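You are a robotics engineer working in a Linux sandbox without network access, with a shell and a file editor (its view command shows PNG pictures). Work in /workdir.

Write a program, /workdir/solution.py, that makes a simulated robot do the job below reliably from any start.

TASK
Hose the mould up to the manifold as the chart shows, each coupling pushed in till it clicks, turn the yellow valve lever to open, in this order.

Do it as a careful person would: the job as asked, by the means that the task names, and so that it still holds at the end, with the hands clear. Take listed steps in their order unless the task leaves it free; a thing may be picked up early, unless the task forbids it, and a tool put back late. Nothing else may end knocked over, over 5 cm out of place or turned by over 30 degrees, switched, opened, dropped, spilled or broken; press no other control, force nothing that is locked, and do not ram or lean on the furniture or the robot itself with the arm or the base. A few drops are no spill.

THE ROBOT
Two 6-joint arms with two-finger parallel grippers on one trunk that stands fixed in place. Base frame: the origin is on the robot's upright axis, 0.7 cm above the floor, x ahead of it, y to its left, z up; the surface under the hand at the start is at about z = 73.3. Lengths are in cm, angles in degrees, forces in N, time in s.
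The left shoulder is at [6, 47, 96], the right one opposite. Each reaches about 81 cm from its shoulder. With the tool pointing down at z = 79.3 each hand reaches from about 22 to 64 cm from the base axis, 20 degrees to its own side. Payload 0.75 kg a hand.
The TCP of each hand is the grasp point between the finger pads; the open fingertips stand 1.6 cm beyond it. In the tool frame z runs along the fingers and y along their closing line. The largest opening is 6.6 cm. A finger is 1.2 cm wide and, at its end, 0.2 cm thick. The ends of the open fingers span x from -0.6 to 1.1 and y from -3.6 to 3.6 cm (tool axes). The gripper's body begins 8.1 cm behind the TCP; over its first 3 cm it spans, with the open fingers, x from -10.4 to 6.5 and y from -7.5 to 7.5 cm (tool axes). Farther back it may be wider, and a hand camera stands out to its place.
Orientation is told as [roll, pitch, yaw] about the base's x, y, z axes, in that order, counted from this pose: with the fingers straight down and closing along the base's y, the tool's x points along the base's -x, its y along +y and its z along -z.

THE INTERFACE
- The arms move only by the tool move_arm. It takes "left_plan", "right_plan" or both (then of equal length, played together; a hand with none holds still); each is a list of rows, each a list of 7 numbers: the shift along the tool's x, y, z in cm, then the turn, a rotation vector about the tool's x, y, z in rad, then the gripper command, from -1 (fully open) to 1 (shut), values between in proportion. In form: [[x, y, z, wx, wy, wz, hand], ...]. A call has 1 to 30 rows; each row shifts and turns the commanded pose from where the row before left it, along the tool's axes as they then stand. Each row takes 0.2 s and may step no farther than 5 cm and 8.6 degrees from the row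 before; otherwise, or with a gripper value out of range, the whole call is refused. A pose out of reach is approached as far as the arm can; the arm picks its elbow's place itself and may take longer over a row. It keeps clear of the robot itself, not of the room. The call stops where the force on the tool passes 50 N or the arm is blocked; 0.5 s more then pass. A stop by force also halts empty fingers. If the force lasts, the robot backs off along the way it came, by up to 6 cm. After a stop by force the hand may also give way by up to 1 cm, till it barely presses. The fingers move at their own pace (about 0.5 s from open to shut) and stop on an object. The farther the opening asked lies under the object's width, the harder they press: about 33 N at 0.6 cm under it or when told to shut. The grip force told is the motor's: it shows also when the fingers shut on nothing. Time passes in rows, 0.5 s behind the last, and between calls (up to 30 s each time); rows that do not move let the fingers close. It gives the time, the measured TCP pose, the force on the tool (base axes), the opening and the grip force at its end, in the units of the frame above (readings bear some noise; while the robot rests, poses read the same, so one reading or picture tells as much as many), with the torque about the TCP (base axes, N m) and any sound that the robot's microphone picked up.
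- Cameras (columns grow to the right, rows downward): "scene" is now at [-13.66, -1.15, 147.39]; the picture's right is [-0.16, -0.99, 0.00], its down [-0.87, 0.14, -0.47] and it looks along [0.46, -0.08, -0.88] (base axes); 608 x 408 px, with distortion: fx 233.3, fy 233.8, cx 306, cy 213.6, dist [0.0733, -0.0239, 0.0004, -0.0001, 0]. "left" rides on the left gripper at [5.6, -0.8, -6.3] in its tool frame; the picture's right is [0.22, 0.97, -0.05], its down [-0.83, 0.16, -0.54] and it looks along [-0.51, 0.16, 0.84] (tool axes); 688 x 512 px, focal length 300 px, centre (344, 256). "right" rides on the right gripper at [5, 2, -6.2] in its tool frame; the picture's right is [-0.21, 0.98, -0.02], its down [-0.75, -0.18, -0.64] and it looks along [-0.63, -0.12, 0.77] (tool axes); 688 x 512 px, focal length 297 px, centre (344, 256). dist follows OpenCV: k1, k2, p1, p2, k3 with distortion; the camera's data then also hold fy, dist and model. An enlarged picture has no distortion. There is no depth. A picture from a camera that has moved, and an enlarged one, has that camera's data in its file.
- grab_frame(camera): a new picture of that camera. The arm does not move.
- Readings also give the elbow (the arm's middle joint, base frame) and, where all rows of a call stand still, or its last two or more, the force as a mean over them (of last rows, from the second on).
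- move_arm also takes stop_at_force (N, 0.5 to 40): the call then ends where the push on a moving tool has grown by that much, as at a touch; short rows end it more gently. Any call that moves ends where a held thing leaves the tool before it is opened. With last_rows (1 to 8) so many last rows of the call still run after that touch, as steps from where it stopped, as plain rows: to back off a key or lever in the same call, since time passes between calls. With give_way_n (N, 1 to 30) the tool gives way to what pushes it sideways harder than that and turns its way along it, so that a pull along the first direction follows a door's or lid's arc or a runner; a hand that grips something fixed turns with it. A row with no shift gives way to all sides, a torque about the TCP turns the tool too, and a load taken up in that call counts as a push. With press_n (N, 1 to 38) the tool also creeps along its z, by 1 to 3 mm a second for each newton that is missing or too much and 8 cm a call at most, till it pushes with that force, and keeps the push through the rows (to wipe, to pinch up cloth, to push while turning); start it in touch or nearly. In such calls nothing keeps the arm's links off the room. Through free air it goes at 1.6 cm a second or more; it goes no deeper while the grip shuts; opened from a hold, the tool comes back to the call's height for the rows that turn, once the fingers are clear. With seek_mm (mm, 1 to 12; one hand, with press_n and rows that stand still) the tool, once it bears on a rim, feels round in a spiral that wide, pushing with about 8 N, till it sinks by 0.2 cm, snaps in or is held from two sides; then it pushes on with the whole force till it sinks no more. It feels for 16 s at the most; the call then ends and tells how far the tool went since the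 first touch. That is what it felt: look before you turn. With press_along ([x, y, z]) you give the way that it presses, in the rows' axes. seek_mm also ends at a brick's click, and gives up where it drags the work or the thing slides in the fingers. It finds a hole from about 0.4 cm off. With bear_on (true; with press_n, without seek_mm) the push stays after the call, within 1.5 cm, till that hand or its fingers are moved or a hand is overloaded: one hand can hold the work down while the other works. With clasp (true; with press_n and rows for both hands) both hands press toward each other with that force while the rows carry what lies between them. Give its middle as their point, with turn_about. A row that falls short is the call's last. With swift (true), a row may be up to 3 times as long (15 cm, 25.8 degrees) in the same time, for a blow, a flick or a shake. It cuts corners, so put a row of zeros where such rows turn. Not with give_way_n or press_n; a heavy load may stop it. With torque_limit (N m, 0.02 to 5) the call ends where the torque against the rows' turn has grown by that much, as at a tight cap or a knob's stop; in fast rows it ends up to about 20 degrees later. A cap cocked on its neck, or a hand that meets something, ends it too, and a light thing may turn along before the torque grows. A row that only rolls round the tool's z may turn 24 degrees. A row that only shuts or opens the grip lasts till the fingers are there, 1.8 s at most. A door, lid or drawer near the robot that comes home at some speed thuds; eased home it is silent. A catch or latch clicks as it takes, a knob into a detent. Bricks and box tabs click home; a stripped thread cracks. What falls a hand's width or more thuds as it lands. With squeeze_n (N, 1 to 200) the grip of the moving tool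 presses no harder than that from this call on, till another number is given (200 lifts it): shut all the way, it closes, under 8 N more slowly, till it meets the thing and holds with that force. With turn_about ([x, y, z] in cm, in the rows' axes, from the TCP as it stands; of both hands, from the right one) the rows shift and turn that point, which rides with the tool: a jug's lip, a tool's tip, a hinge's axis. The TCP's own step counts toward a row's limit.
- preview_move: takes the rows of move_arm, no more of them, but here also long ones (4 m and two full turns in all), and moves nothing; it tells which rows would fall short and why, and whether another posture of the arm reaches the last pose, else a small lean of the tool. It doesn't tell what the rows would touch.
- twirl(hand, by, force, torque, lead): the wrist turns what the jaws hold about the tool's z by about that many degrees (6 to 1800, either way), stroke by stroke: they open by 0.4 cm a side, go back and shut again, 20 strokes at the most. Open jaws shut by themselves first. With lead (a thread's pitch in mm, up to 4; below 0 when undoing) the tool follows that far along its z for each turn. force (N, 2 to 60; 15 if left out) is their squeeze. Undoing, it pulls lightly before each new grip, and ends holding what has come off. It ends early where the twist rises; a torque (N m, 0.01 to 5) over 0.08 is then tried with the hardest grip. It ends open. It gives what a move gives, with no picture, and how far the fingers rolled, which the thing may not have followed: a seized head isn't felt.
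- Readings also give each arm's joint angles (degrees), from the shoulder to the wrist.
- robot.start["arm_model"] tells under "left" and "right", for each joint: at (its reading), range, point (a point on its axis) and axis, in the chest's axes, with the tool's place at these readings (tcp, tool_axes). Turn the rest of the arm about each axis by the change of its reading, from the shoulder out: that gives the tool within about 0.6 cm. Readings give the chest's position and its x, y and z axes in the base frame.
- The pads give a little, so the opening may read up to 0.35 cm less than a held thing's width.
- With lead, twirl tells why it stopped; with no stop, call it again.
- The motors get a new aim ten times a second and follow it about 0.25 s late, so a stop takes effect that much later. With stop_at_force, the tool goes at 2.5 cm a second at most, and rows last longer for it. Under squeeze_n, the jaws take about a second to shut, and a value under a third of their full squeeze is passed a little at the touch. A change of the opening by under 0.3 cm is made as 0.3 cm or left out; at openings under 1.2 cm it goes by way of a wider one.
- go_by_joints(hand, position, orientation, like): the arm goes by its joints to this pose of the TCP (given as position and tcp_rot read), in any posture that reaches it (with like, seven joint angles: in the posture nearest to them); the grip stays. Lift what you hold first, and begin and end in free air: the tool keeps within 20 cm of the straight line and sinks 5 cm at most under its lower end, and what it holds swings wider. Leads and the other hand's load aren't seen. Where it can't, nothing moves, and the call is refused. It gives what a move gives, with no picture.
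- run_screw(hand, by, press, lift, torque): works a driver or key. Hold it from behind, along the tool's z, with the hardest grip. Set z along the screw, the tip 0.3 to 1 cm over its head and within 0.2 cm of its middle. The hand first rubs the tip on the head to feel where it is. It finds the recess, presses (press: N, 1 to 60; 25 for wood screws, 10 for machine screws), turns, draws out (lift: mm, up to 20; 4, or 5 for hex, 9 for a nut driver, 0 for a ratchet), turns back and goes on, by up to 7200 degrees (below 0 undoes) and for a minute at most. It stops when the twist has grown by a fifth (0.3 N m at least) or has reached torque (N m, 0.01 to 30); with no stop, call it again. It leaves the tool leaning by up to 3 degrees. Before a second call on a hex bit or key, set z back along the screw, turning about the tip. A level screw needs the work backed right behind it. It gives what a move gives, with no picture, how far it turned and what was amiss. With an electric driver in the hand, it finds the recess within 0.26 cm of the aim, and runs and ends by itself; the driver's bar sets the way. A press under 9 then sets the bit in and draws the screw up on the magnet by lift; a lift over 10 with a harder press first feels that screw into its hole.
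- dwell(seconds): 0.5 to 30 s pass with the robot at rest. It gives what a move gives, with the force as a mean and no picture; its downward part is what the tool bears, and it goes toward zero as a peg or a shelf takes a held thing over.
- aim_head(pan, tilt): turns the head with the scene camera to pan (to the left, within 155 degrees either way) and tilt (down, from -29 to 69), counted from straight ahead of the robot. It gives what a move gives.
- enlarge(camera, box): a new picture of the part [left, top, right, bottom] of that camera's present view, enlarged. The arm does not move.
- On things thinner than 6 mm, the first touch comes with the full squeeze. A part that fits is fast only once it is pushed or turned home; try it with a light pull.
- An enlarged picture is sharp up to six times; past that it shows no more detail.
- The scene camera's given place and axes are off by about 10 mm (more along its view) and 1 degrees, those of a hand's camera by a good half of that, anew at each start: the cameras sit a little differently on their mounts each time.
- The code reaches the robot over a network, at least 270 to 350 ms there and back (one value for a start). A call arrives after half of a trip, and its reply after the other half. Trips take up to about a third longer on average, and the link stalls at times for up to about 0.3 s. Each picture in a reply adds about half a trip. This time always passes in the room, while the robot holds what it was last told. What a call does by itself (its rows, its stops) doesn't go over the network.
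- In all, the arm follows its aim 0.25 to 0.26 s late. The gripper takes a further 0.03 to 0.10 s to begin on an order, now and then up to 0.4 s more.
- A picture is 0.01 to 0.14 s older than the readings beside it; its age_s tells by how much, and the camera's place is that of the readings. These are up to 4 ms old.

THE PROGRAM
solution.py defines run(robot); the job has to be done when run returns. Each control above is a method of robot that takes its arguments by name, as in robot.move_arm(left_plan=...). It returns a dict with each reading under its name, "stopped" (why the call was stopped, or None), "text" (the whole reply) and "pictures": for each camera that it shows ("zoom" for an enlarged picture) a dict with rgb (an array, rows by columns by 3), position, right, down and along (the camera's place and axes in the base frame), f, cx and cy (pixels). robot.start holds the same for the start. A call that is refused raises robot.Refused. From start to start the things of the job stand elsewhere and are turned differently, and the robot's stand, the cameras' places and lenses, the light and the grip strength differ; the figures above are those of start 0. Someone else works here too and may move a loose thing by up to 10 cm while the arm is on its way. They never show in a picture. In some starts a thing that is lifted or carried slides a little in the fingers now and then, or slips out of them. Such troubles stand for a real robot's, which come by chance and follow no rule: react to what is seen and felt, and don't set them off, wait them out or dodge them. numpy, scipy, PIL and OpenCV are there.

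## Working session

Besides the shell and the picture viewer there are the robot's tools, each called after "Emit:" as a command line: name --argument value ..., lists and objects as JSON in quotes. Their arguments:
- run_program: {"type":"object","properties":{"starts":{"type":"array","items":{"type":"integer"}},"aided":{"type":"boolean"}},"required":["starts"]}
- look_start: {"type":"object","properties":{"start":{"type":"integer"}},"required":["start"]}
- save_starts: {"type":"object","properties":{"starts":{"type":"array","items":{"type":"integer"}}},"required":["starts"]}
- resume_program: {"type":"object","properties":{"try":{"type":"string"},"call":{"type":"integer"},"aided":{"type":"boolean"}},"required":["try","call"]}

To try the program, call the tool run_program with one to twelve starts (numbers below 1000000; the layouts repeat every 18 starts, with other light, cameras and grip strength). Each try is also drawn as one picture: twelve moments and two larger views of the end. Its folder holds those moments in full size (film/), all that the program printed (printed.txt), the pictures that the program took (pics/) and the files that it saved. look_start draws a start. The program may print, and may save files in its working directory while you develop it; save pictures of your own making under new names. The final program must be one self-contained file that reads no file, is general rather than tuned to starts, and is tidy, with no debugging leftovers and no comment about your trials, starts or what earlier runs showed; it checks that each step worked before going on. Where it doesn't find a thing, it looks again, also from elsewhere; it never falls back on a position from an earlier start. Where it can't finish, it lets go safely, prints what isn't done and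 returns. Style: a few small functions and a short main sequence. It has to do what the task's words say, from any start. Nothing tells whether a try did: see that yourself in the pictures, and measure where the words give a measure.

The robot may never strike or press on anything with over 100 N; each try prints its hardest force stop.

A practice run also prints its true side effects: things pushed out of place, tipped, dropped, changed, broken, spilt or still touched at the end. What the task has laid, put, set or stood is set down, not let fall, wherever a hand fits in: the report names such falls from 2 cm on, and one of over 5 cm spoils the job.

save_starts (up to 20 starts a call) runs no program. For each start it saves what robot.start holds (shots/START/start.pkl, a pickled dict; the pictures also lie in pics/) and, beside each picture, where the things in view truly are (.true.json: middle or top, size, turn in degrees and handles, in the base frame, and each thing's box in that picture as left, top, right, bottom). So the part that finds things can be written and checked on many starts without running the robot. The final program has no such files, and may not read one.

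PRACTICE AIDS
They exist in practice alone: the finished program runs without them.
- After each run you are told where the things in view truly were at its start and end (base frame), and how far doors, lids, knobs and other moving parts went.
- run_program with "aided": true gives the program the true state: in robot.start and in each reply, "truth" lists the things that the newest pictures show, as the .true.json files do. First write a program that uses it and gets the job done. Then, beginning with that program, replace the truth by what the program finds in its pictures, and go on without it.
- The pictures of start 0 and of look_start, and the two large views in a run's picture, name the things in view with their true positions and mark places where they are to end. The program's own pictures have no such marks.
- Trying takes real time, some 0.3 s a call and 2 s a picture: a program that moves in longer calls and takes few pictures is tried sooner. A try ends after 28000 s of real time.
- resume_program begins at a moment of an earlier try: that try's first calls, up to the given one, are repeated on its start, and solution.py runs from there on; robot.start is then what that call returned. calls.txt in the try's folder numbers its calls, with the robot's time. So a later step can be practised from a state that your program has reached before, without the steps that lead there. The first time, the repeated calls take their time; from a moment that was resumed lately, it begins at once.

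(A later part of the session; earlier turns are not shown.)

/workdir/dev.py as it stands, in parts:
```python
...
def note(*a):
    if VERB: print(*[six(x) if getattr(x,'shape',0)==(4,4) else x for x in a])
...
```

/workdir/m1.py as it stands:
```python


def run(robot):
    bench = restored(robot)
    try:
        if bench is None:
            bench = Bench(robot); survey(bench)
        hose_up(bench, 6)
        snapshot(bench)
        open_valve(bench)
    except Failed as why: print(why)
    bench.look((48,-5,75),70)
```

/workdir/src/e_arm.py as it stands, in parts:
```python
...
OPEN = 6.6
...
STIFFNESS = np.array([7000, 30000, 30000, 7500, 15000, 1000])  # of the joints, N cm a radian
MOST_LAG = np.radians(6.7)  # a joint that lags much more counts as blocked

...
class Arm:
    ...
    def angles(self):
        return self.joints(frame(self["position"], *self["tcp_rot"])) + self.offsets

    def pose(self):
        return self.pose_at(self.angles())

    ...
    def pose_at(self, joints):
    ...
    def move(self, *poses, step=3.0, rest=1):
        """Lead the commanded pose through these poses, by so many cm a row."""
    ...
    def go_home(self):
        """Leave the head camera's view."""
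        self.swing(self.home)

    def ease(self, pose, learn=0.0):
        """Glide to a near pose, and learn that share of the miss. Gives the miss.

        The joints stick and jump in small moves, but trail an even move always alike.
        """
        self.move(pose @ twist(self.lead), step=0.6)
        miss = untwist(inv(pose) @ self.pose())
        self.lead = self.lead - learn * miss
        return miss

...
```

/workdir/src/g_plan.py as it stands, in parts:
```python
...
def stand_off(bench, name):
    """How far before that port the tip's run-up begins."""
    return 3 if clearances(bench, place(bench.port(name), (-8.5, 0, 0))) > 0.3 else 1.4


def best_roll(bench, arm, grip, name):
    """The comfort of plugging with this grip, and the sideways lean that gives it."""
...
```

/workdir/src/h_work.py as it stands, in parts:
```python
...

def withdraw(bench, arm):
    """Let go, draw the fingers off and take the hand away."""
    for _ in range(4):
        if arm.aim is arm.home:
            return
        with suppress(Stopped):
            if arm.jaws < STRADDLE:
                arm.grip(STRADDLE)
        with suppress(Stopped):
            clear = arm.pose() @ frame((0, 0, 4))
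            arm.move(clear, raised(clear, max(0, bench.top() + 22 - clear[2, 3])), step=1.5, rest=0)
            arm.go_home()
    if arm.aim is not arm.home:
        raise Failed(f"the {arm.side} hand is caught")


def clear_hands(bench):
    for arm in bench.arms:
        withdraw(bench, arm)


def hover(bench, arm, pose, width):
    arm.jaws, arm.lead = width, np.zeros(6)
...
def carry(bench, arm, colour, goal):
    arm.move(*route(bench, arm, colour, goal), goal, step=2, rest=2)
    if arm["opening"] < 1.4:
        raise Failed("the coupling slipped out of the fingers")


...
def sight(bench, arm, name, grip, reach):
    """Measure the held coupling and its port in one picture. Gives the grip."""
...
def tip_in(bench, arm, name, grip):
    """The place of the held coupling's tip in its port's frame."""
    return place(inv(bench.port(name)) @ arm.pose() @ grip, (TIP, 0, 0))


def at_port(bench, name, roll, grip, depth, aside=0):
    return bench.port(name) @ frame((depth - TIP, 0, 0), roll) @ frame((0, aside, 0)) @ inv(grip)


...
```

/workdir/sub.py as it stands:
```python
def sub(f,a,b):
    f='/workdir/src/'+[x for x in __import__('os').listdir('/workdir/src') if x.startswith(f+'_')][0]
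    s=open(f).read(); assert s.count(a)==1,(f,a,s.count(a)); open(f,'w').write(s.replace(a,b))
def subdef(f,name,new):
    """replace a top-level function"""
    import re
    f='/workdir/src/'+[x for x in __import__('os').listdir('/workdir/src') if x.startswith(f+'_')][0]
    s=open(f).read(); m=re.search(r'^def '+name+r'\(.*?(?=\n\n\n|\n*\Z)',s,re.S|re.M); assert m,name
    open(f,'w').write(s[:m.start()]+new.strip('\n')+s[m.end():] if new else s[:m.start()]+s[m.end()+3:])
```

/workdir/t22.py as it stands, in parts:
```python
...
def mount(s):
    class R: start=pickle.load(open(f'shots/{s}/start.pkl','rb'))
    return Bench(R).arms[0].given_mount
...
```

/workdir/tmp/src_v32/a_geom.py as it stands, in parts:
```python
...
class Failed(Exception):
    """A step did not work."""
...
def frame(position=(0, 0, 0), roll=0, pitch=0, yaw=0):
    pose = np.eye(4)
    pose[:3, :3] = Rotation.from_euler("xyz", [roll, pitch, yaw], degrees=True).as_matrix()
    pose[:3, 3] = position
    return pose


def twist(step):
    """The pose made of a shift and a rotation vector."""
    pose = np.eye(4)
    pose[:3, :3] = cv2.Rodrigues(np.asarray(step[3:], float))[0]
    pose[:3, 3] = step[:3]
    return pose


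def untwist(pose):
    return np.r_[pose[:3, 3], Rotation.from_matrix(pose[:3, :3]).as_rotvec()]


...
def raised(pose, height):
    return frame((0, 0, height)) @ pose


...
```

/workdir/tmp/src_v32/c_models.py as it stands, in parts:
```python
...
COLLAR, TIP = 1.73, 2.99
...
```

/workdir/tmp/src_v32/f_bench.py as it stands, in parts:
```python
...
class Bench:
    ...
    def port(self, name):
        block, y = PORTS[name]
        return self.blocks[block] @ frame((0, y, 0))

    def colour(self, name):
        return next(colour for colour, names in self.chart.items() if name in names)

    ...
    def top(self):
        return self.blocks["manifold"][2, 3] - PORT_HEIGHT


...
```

Emit:
resume_program --try "040_start35" --call 67

```text
start 35: the program ran to its end; ended at 470 s after 185 calls; force stops 0; side effects: none; picture: runs/041_start35/film.png
truly, at the start (base frame, cm): black hose middle [24.7, 20.9, 75.0]; black coupling middle [36.2, 21.1, 75.3], turned -110.0 degrees; black coupling middle [33.2, 17.5, 75.3], turned -79.0 degrees; red hose middle [34.0, -14.0, 74.9]; red coupling middle [39.4, 2.6, 75.3], turned -55.0 degrees; red coupling middle [47.8, -19.2, 75.3], turned -55.0 degrees; blue hose middle [33.1, -40.1, 75.0]; blue coupling middle [41.1, -32.3, 75.3], turned -77.0 degrees; blue coupling middle [44.3, -38.5, 75.3], turned -51.0 degrees; yellow valve lever middle [50.5, 8.9, 84.4], turned to 0.0 degrees (shut 0.0, open 90.0)
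truly, at the end (base frame, cm): black hose middle [24.5, 14.6, 75.0]; black coupling middle [36.3, 21.0, 75.3], turned -85.0 degrees; black coupling middle [32.4, 4.4, 75.3], turned -113.0 degrees; red hose middle [34.0, -14.0, 74.9]; red coupling middle [39.4, 2.6, 75.3], turned -55.0 degrees; red coupling middle [47.8, -19.2, 75.3], turned -55.0 degrees; blue hose middle [33.1, -40.1, 75.0]; blue coupling middle [41.1, -32.3, 75.3], turned -77.0 degrees; blue coupling middle [44.3, -38.5, 75.3], turned -51.0 degrees; yellow valve lever middle [50.5, 8.9, 84.4], turned to 0.0 degrees (shut 0.0, open 90.0)
truly, parts that move: yellow valve lever turns from 0 (shut) to 90 (open) degrees: 0 at the start, 0 to 0 on the way, 0 at the end
3 rates [-1.09  0.65 -1.15  0.61  0.27 -1.48]
  0 0.6 -0.6:-28,-49 0:2,3 -0.6:-13,-51 0.1:-3,4 -0.6:-4,-12 0.9:1,12 -0.6:5,-19 0:-3,-5 band [-0.3  1.8 -1.4  0.3  0.8 -0.5] [-2.7  0.  -1.1]
  1 0.6 -0.6:-2,-4 0:2,-12 -0.6:-4,7 0.1:-5,2 -0.6:16,0 0.9:5,-4 -0.6:4,29 0:7,-9 band [-0.3  1.8 -1.4  0.5  1.2 -0.8] [-2.9  0.3  0.6]
  1 1.2 -0.6:-4,5 0:-8,6 -0.6:-9,-6 0.1:15,16 -0.6:-11,10 0.9:-11,5 -0.6:-14,2 0:-23,-9 band [-0.   2.2 -1.8  0.4  1.3 -0.6] [-3.1  0.2  0.4]
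1 rates [-0.97  0.9  -1.71  0.81  0.65 -1.45]
  0 0.6 -0.6:2,-41 0:-1,-4 -0.6:-12,-56 0.1:-1,21 -0.6:-3,-37 0.9:1,81 -0.6:-26,-83 0:-11,-22 band [-0.3  1.3 -1.4  0.3  0.6 -0.5] [-1.2 -0.1 -0.9]
  1 0.6 -0.6:4,13 0:6,16 -0.6:-1,7 0.1:-3,6 -0.6:0,15 0.9:17,2 -0.6:13,9 0:10,4 band [-0.   2.6 -1.8  0.4  1.  -0.4] [-1.5  0.4  0.1]
  1 1.2 -0.6:16,0 0:0,-5 -0.6:12,3 0.1:8,-8 -0.6:14,4 0.9:9,-7 -0.6:20,-12 0:13,-4 band [-0.2  2.4 -1.4  0.4  0.8 -0.4] [-1.6  0.3  0.1]
3 rates [-0.1   1.99 -3.5   0.07  1.51 -0.18]
  0 0.6 -0.6:6,-1 0:6,7 -0.6:-7,9 0.1:-8,-3 -0.6:-13,8 0.9:-14,0 -0.6:-13,-1 0:-24,13 band [-0.1  1.9 -1.1  0.   0.4 -0.2] [-2.8 -0.3 -1.1]
  1 0.6 -0.6:17,-6 0:-6,-3 -0.6:15,7 0.1:12,-7 -0.6:7,-15 0.9:12,-15 -0.6:17,-2 0:13,-4 band [-0.1  1.5 -0.7  0.1  0.6  0. ] [-2.8  0.1  0.4]
  1 1.2 -0.6:14,-4 0:6,-8 -0.6:0,12 0.1:5,-13 -0.6:0,-2 0.9:-4,-8 -0.6:0,-8 0:1,-21 band [-0.3  1.4 -0.6  0.2  0.6 -0.1] [-2.9 -0.2  0.3]
```

```bash
cd /workdir && cat > tmp/ed.py <<'E'
from sub import *
sub('e','''MOST_LAG =''','''SLACK = np.radians([0.4, 2.2, 1.4, 0.8, 1.2, 0.8])  # what a joint's command loses in turning back
MOST_LAG =''')
sub('e','''    def ease(self, pose, learn=0.0):
        """Glide to a near pose, and learn that share of the miss. Gives the miss.
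''','''    def ease(self, *poses, learn=0.0):
        """Glide through near poses, and learn that share of the miss at the last. Gives the miss.
''')
sub('e','''        self.move(pose @ twist(self.lead), step=0.6)
        miss = untwist(inv(pose) @ self.pose())''','''        self.move(*(pose @ twist(self.lead) for pose in poses), step=0.6)
        miss = untwist(inv(poses[-1]) @ self.pose())''')
subdef('h','enter','''
def run_up(bench, arm, name, roll, grip, depth, learn=0.0):
    """Run the tip to that depth, from so far back that all joints slide on the way."""
    start, mouth, goal = (at_port(bench, name, roll, grip, x)
                          for x in (-stand_off(bench, name), 0, depth))
    slack = SLACK * np.sign(arm.joints(mouth) - arm.joints(start))
    arm.move(arm.pose_at(arm.joints(start @ twist(arm.lead)) - slack), step=1.2, rest=0)
    arm.ease(start, goal, learn=learn)
    note('run', depth, inv(bench.port(name)) @ arm.pose() @ grip @ frame((TIP, 0, 0)), arm['wrist_force'])  #DEV


def enter(bench, arm, name, grip):
    """Rehearse the run-up till it is true, then run the tip into the bore. Gives the grip."""
    roll = best_roll(bench, arm, grip, name)[1]
    carry(bench, arm, bench.colour(name),
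          at_port(bench, name, roll, grip, -stand_off(bench, name), 0.5 * arm.mount[1, 3]))
    grip = sight(bench, arm, name, grip, 0.6)
    arm.lead = np.zeros(6)
    for attempt in range(14):
        run_up(bench, arm, name, roll, grip, -0.6 if attempt else -1, max(1 / (1 + attempt), 0.4))
        grip = sight(bench, arm, name, grip, 0.25)
        if attempt and norm(tip_in(bench, arm, name, grip)[1:]) < 0.22:
            arm.sounds.clear()
            run_up(bench, arm, name, roll, grip, 0.9)
            depth, *aside = tip_in(bench, arm, name, grip)
            if depth > 0.28 + 0.4 * norm(aside):
                return grip
    raise Failed(f"the coupling does not go into port {name}")
''')
subdef('h','withdraw','''
def withdraw(bench, arm):
    """Let go, draw the fingers off and take the hand away; open wider where they stick."""
    joints = arm.angles()
    for width in (4, 5, OPEN, OPEN):
        joints[1] -= SLACK[1]
        with suppress(Stopped):
            if arm.jaws < width:
                arm.grip(width)
        with suppress(Stopped):
            clear = arm.pose_at(joints) @ frame((0, 0, 3))
            arm.move(arm.pose_at(joints), clear, step=0.8, rest=0)
            arm.move(raised(clear, max(0, bench.top() + 22 - clear[2, 3])), step=2, rest=0)
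            return arm.go_home()
    raise Failed(f"the {arm.side} hand is caught")
''')
subdef('h','clear_hands','''
def clear_hands(bench):
    for arm in bench.arms:
        if arm.aim is not arm.home:
            withdraw(bench, arm)
''')
E
PYTHONPATH=. python tmp/ed.py; grep -n "ease(" src/h_work.py | grep -v "learn=" | grep ", learn"; ./build.sh m1.py runs/040_start17/state343.pkl
```

```text
(no output)
```

Emit:
resume_program --try "040_start17" --call 343

```text
start 17: the program ran to its end; ended at 771 s after 91 calls; force stops 2, the hardest at 58 N; side effects: none; picture: runs/042_start17/film.png
truly, at the start (base frame, cm): black hose middle [24.6, 20.9, 75.0]; black coupling middle [36.3, 21.1, 75.3], turned -108.0 degrees; black coupling middle [33.0, 17.6, 75.3], turned -78.0 degrees; red hose middle [34.1, -14.1, 74.9]; red coupling middle [39.3, 2.7, 75.3], turned -53.0 degrees; red coupling middle [47.8, -19.2, 75.3], turned -54.0 degrees; blue hose middle [33.1, -40.1, 75.0]; blue coupling middle [41.1, -32.3, 75.3], turned -76.0 degrees; blue coupling middle [44.4, -38.5, 75.3], turned -51.0 degrees; yellow valve lever middle [50.5, 8.9, 84.4], turned to 0.0 degrees (shut 0.0, open 90.0); steel mould middle [61.3, -13.1, 79.7], turned -118.0 degrees
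truly, at the end (base frame, cm): black hose middle [44.3, -4.9, 77.4]; black coupling middle [54.7, -6.5, 80.0], turned -117.0 degrees; black coupling middle [52.1, -11.5, 80.0], turned -116.0 degrees; red hose middle [36.7, -1.9, 76.3]; red coupling middle [46.4, 11.2, 80.0], turned -96.0 degrees; red coupling middle [46.9, -18.5, 75.3], turned -115.0 degrees; blue hose middle [40.0, -0.6, 78.5]; blue coupling middle [45.7, 4.8, 80.0], turned -95.0 degrees; blue coupling middle [53.4, 0.6, 75.9], turned -58.0 degrees; yellow valve lever middle [50.5, 8.9, 84.4], turned to 0.0 degrees (shut 0.0, open 90.0)
truly, parts that move: yellow valve lever turns from 0 (shut) to 90 (open) degrees: 0 at the start, 0 to 0 on the way, 0 at the end
Port 1: the right arm was stopped.
Port 1: no hand can get at the blue hose.
Port 1: no hand can get at the blue hose.
Port 1: no hand can get at the blue hose.
Port 1: no hand can get at the blue hose.
Port 1: no hand can get at the blue hose.
no hose is in port 1, 4
```

```bash
cd /workdir; ls; wc -l src/*; cat final.sh build.sh; cat m1.py
```

```text
ba0.py
ba1.py
ba2.py
ba3.py
ba3b.py
ba3c.py
ba4.py
base.py
build.sh
cal.py
cl.py
dev.py
devwrap.py
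e1.py
e10.py
e2.py
e3.py
e4.py
e5.py
e6.py
e7.py
e8.py
e9.py
final.sh
fl.py
idk.py
jl.py
jl2.py
kin.py
m1.py
m2.py
m3.py
m4.py
m5.py
m6.py
m7.py
mont.py
ns.py
pics
plot.py
pv.py
runs
shots
solution.py
src
st.py
start0
su.py
sub.py
sv.py
t1.py
t10.py
t11.py
t12.py
t13.py
t14.py
t15.py
t16.py
t17.py
t18.py
t19.py
t2.py
t20.py
t21.py
t22.py
t23.py
t24.py
t25.py
t26.py
t3.py
t4.py
t5.py
t6.py
t7.py
t8.py
t9.py
tab.py
tmp
   89 src/a_geom.py
  148 src/b_view.py
  112 src/c_models.py
  161 src/d_find.py
  175 src/e_arm.py
  136 src/f_bench.py
  158 src/g_plan.py
  402 src/h_work.py
   15 src/z_main.py
 1396 total
#!/bin/bash
cat src/[a-z]_*.py | grep -v '#DEV' > solution.py
python -c "import ast;ast.parse(open('solution.py').read())"; awk 'length>100{print FILENAME": "FNR": long"}' solution.py; wc -l solution.py
#!/bin/bash
cat src/[a-y]_*.py $1 devwrap.py > solution.py
if [ -n "$2" ]; then echo "_STATE='$(base64 -w0 $2)'" >> solution.py; fi
python -c "import ast;ast.parse(open('solution.py').read())"


def run(robot):
    bench = restored(robot)
    try:
        if bench is None:
            bench = Bench(robot); survey(bench)
        hose_up(bench, 6)
        snapshot(bench)
        open_valve(bench)
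    except Failed as why: print(why)
    bench.look((48,-5,75),70)
```

```bash
cd /workdir; cat src/a_geom* src/b_view* src/c_models*
```

```text
"""Hose the mould up to the manifold as the chart shows, then open the valve.

Lengths are in cm, poses are 4x4 matrices. A block's frame lies in the middle of its
row of ports, with x into the ports and z up. A coupling's frame lies in the middle
of its sleeve, with x toward its tip.
"""
from collections import namedtuple
from contextlib import suppress
from functools import partial
from itertools import chain, combinations, product
from operator import itemgetter

import cv2
import numpy as np
from numpy.linalg import inv, norm
from scipy import ndimage
from scipy.optimize import least_squares
from scipy.sparse.csgraph import dijkstra
from scipy.spatial import KDTree
from scipy.spatial.transform import Rotation


class Failed(Exception):
    """A step did not work."""


class Stopped(Failed):
    """A move ended early."""


# ---------------------------------------------------------------- geometry

FLAT = np.array([1, 1, 0])


def frame(position=(0, 0, 0), roll=0, pitch=0, yaw=0):
    pose = np.eye(4)
    pose[:3, :3] = Rotation.from_euler("xyz", [roll, pitch, yaw], degrees=True).as_matrix()
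    pose[:3, 3] = position
    return pose


def twist(step):
    """The pose made of a shift and a rotation vector."""
    pose = np.eye(4)
    pose[:3, :3] = cv2.Rodrigues(np.asarray(step[3:], float))[0]
    pose[:3, 3] = step[:3]
    return pose


def untwist(pose):
    return np.r_[pose[:3, 3], Rotation.from_matrix(pose[:3, :3]).as_rotvec()]


def steps(poses):
    return np.array([untwist(inv(before) @ after) for before, after in zip(poses, poses[1:])])


def place(pose, points):
    return np.asarray(points, float) @ pose[:3, :3].T + pose[:3, 3]


def raised(pose, height):
    return frame((0, 0, height)) @ pose


def unit(vectors):
    return vectors / (norm(vectors, axis=-1, keepdims=True) + 1e-9)


def distance(points, others):
    """How far each point is from the nearest of the others."""
    return KDTree(np.reshape(others, (-1, 3))).query(points)[0]


def heading(pose):
    return np.degrees(np.arctan2(pose[1, 0], pose[0, 0]))


def wrap(degrees):
    return (degrees + 180) % 360 - 180


def pointing(position, axis):
    """The frame at `position` with x along `axis` and y level."""
    x, y, z = unit(np.asarray(axis, float))
    return frame(position, 0, -np.degrees(np.arcsin(z)), np.degrees(np.arctan2(y, x)))


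# ---------------------------------------------------------------- pictures

CHANNELS = {"brass": (0.3, 0.7, -1), "red": (1, -1, 0), "blue": (-1, 0, 1),
            "white": (0.3, 0.5, 0.2), "black": (-0.3, -0.5, -0.2)}

# Points on a thing's edges, the directions along and out of them, and the colour inside.
Outline = namedtuple("Outline", "points along outward colours")


class View:
    """A white-balanced picture with the pose of its camera."""

    def __init__(self, picture):
        rgb = np.asarray(picture["rgb"], np.float32)
        sample = rgb[::4, ::4].reshape(-1, 3)
        sample = sample[(sample.min(1) > 55) & (sample.max(1) < 245)]
        sample = sample[np.ptp(sample, axis=1) < 0.3 * sample.max(1)]
        if len(sample) > 100:
            rgb = rgb / np.median(sample / sample.mean(1, keepdims=True), axis=0)
        self.rgb = rgb
        self.size = np.array(rgb.shape[1::-1])
        self.hidden = np.zeros(rgb.shape[:2], np.uint8)
        self.f, self.centre = picture["f"], np.array([picture["cx"], picture["cy"]])
        self.pose = np.eye(4)
        self.pose[:3] = np.transpose([picture[k] for k in ("right", "down", "along", "position")])

    def project(self, points):
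        local = (np.asarray(points) - self.pose[:3, 3]) @ self.pose[:3, :3]
        return local[..., :2] / np.maximum(local[..., 2:], 0.1) * self.f + self.centre - 0.5

    def rays(self, pixels):
        flat = (np.asarray(pixels) + 0.5 - self.centre) / self.f
        return unit(np.concatenate([flat, np.ones_like(flat[..., :1])], -1) @ self.pose[:3, :3].T)

    def on_level(self, pixels, z):
        rays = self.rays(pixels)
        return self.pose[:3, 3] + rays * (z - self.pose[2, 3]) / np.minimum(rays[..., 2:], -1e-3)

    def scale(self, point):
        """Pixels to the cm at that point."""
        return self.f / max((point - self.pose[:3, 3]) @ self.pose[:3, 2], 1)

    def shows(self, pixels, margin=2):
        return np.all((pixels > margin) & (pixels < self.size - 1 - margin), axis=-1)

    def hide(self, points):
        """Leave out the part of the picture that a body with these corners covers."""
        cv2.fillConvexPoly(self.hidden, cv2.convexHull(np.int32(self.project(points))), 1)

    def sample(self, pixels, image=None):
        image = self.rgb if image is None else image
        if image.ndim == 3:
            return np.stack([self.sample(pixels, image[..., i]) for i in range(3)], -1)
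        return ndimage.map_coordinates(image, [pixels[..., 1], pixels[..., 0]], order=1,
                                       mode="nearest")


def join(outlines):
    return Outline(*(np.concatenate(field) for field in zip(*outlines)))


def circle(middle, radius, colour, outward=1, axes=(1, 2), count=28):
    turn = np.linspace(0, 2 * np.pi, count, endpoint=False)
    plane = np.eye(3)[list(axes)]
    spokes = np.c_[np.cos(turn), np.sin(turn)] @ plane
    along = np.c_[-np.sin(turn), np.cos(turn)] @ plane
    return Outline(middle + radius * spokes, along, outward * spokes, np.full(count, colour))


def line(start, end, outward, colour, count=8):
    along = np.subtract(end, start)
    return Outline(start + np.linspace(0.1, 0.9, count)[:, None] * along,
                   np.tile(unit(along), (count, 1)), np.tile(outward, (count, 1)),
                   np.full(count, colour))


def rectangle(middle, size, colour, axes=(1, 2)):
    a, b = np.eye(3)[list(axes)] * np.reshape(size, (2, 1)) / 2
    return join(line(middle + side - half, middle + side + half, unit(side), colour)
                for side, half in ((a, b), (-a, b), (b, a), (-b, a)))


def has_colour(rgb, colour):
    red, green, blue = np.moveaxis(rgb, -1, 0)
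    top = rgb.max(-1) + 12
    if colour == "brass":
        return (green - blue > 0.2 * top) & (red > green) & (green - blue > 0.8 * (red - green))
    if colour == "red":
        return (red - green > 0.3 * top) & (green - blue < 0.45 * (red - green))
    if colour == "blue":
        return (blue - red > 0.3 * top) & (blue - green > 0.14 * top)
    return np.ptp(rgb, axis=-1) < 0.25 * top


def find_edges(view, pose, outline, reach):
    """Search across the outline; give the points found, their normals and pixels."""
    pixels = view.project(place(pose, outline.points))
    along, outward = (view.project(place(pose, outline.points + 0.02 * way)) - pixels
                      for way in (outline.along, outline.outward))
    normals = unit(along[:, ::-1] * [1, -1])
    normals *= np.sign(np.sum(normals * outward, axis=1, keepdims=True))
    across = np.arange(-np.ceil(reach) - 3, np.ceil(reach) + 3.1, 0.5)
    probes = pixels[:, None] + across[:, None] * normals[:, None]
    rgb = view.sample(probes)
    level = np.einsum("nsc,nc->ns", rgb, np.array([CHANNELS[c] for c in outline.colours]))
    fall = -ndimage.gaussian_filter1d(level, 2, axis=1, order=1, mode="nearest") * 2
    inside = np.roll(rgb, 4, axis=1)
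    fits = (fall >= np.roll(fall, 1, 1)) & (fall > np.roll(fall, -1, 1)) & (abs(across) <= reach)
    fits &= (fall > 1.5 + 0.035 * inside.max(-1)) & (view.sample(probes, view.hidden) == 0)
    for colour in set(outline.colours):
        fits[outline.colours == colour] &= has_colour(inside[outline.colours == colour], colour)
    best = np.argmax(fits * fall * (1 - 0.5 * (across / reach) ** 2), axis=1)
    rows = np.flatnonzero(fits.any(1) & view.shows(pixels, 4))
    before, peak, after = (fall[rows, best[rows] + k] for k in (-1, 0, 1))
    offset = across[best[rows]] + 0.25 * (before - after) / (before - 2 * peak + after)
    return rows, normals[rows], pixels[rows] + offset[:, None] * normals[rows]


def fit(view, pose, outline, reach, slack):
    """Move `pose` till the outline lies on the picture's edges.

    `outline` may be a function of the camera's place in the thing's frame; `reach` is how
    far the search begins, and `slack` how far (cm, degrees) each freedom may be off
    `pose`. Gives the pose and, for each outline point in sight, whether an edge lies on it.
    """
    prior, step = pose, np.zeros(6)
    stiffness = 4 / np.r_[slack[:3], np.radians(slack[3:])] ** 2
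    first = max(2.0, reach * view.scale(pose[:3, 3]))
    for span in [*np.geomspace(first, 2, 6), 2]:
        edges = outline(place(inv(pose), view.pose[:3, 3])) if callable(outline) else outline
        rows, normals, pixels = find_edges(view, pose, edges, span)

        def misses(step):
            shown = view.project(place(prior @ twist(step), edges.points[rows]))
            return np.sum((shown - pixels) * normals, axis=1)

        slope = np.transpose([misses(step + d) - misses(step) for d in 1e-4 * np.eye(6)]) * 1e4
        for _ in range(6):
            miss = misses(step)
            weighted = slope.T / ((0.3 * span) ** 2 + miss ** 2)
            step = step - np.linalg.solve(weighted @ slope + np.diag(stiffness),
                                          weighted @ miss + stiffness * step)
        pose = prior @ twist(step)
    hits = np.zeros(len(edges.points), bool)
    hits[rows] = abs(misses(step)) < 1.2
    return pose, hits[view.sample(view.project(place(pose, edges.points)), view.hidden) == 0]


# ---------------------------------------------------------------- shapes of the things

PORT_HEIGHT = 5.5
SLEEVE_RADIUS = 0.9
SLEEVE = list(product((-0.6, 0, 0.6), (-0.55, 0, 0.55), [0]))
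COLLAR, TIP = 1.73, 2.99
EXIT = (-3.93, 0, 0)  # where the hose leaves a plugged coupling, in the port's frame
# Cylinders (from, to, radius, colour): tip, collar, sleeve, ferrule and hose.
COUPLING = [(COLLAR, TIP, 0.41, "brass"), (1.24, COLLAR, 0.805, "brass"),
            (-1.24, 1.24, SLEEVE_RADIUS, None), (-2.2, -1.24, 0.6, "white"),
            (-4.2, -2.2, 0.45, "white")]
# Left to right, as on the chart: the block of each port and its y there.
PORTS = {"RETURN": ("manifold", 3.2), "FLOW": ("manifold", -3.2), "1": ("mould", 8.4),
         "2": ("mould", 2.8), "3": ("mould", -2.8), "4": ("mould", -8.4)}

# Spots are (point, look, weight) and serve the coarse search; the outline serves the fit.
Shape = namedtuple("Shape", "spots outline")


def ring(y):
    return join([circle((0, y, 0), 1.048, "brass"), circle((0, y, 0), 0.753, "brass", -1),
                 circle((0, y, 0), 0.478, "black")])


def mould_shape():
    spots, edges = [((8.5, 0, 5.1), "light", -0.5)], []
    for y in (PORTS[name][1] for name in "1234"):
        spots += [((1.44, y, 2.04), "light", 1), ((0, y, -2.8), "light", 1), ((0, y, 0), "ring", 1)]
        edges += [ring(y), rectangle((0, y, -2.8), (2.02, 1.83), "white"),
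                  rectangle((1.44, y, 2.04), (1.84, 2.02), "white", (0, 1))]
    spots += [((1.44, y, 2.04), "light", -1) for y in (-5.6, 0, 5.6)]
    for radius, weight in ((1.9, 0.4), (4.2, -0.4)):
        disc = circle((8.5, 0, 5.1), radius, "white", axes=(0, 1), count=6)
        spots += [(point, "light", weight) for point in disc.points]
    return Shape(spots, join(edges))


def manifold_shape():
    spots, edges = [((2.7, y, 4.6), "brass", 1.5) for y in (0.7, 2, 3.3)], []
    spots += [((2.7, -3.2, 3), "ring", 1), ((1, 3.8, 2.1), "light", 1)]
    for y, colour in ((3.2, "red"), (-3.2, "blue")):
        spots += [((0, y + side, -2.8), colour, 1) for side in (-1.7, 0, 1.7)]
        spots += [((0, y, 0), "ring", 1)]
        edges += [ring(y), rectangle((0, y, -2.81), (5.4, 1.61), colour)]
    return Shape(spots, join(edges))


def finger(width, side, ups):
    """Corners of a finger at that opening, so many cm up from its tip, in the hand's frame."""
    return [(x, side * (width / 2 + y), up - 1.4) for up in ups
            for x in (-0.95 - 0.21 * up, 0.07 + 0.35 * up)
            for y in (0.1 * up - 0.01, 0.22 + min(0.43 * up, 2.6))]


def fingers_shape():
    """The ends of the wide open fingers, in the hand's frame."""
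    edges = []
    for side in (-1, 1):
        front, back = (0.05, 3.29 * side, -1.37), (-0.93, 3.29 * side, -1.37)
        edges += [line(front, (1.1, 3.575 * side, 1.63), (1, 0, 0), "black", 15),
                  line(back, front, (0, 0, -1), "black", 9),
                  line((-0.93, 3.49 * side, -1.37), (-1.34, 4.35 * side, 0.63), (-1, 0, 0),
                       "black", 15)]
    edges = join(edges)
    spots = [(point - 0.25 * sign * out, "dark", sign) for sign in (-1, 1)
             for point, out in zip(edges.points[::3], edges.outward[::3])]
    return Shape(spots, edges)


SHAPES = {"mould": mould_shape(), "manifold": manifold_shape(), "fingers": fingers_shape()}


def entry(eye, points, part):
    """How far on the way from `eye` to each point a part is met (1 at the point)."""
    start, end, radius, _ = part
    way = points - eye
    a = np.sum(way[:, 1:] ** 2, axis=1) + 1e-9
    b = way[:, 1:] @ eye[1:]
    root = b * b - a * (eye[1:] @ eye[1:] - radius ** 2)
    ends = np.sort((np.array([start, end]) - eye[0]) / (way[:, :1] + 1e-9))
    first = np.maximum((-b - np.sqrt(abs(root))) / a, ends[:, 0])
    last = np.minimum((-b + np.sqrt(abs(root))) / a, ends[:, 1])
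    return np.where((root > 0) & (first < last), first, np.inf)


def coupling_outline(colour, eye):
    """The edges of a coupling that show from `eye`."""
    parts = [(*part[:3], part[3] or colour) for part in COUPLING]
    seen = []
    for part in parts[:-2]:
        start, end, radius, shade = part
        edges = []
        for side in (-1, 1):
            turn = np.arctan2(eye[2], eye[1]) + side * np.arccos(min(radius / norm(eye[1:]), 1))
            out = np.array([0, np.cos(turn), np.sin(turn)])
            edges.append(line(radius * out + (start, 0, 0), radius * out + (end, 0, 0), out, shade,
                              3 + int(4 * (end - start))))
            x = end if side > 0 else start
            rim = circle((x, 0, 0), radius, shade, count=24)
            near = rim.outward @ eye > radius
            rim.outward[near] = (side, 0, 0)
            edges.append([field[near != (side * (eye[0] - x) > 0)] for field in rim])
        edges = join(edges)
        clear = np.ones(len(edges.points), bool)
        for other in parts:
            if other is not part:
                met = entry(eye, edges.points + 0.03 * edges.outward, other)
                clear &= np.isinf(met) if other[3] == shade else met > 0.99
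        seen.append([field[clear] for field in edges])
    return join(seen)
```

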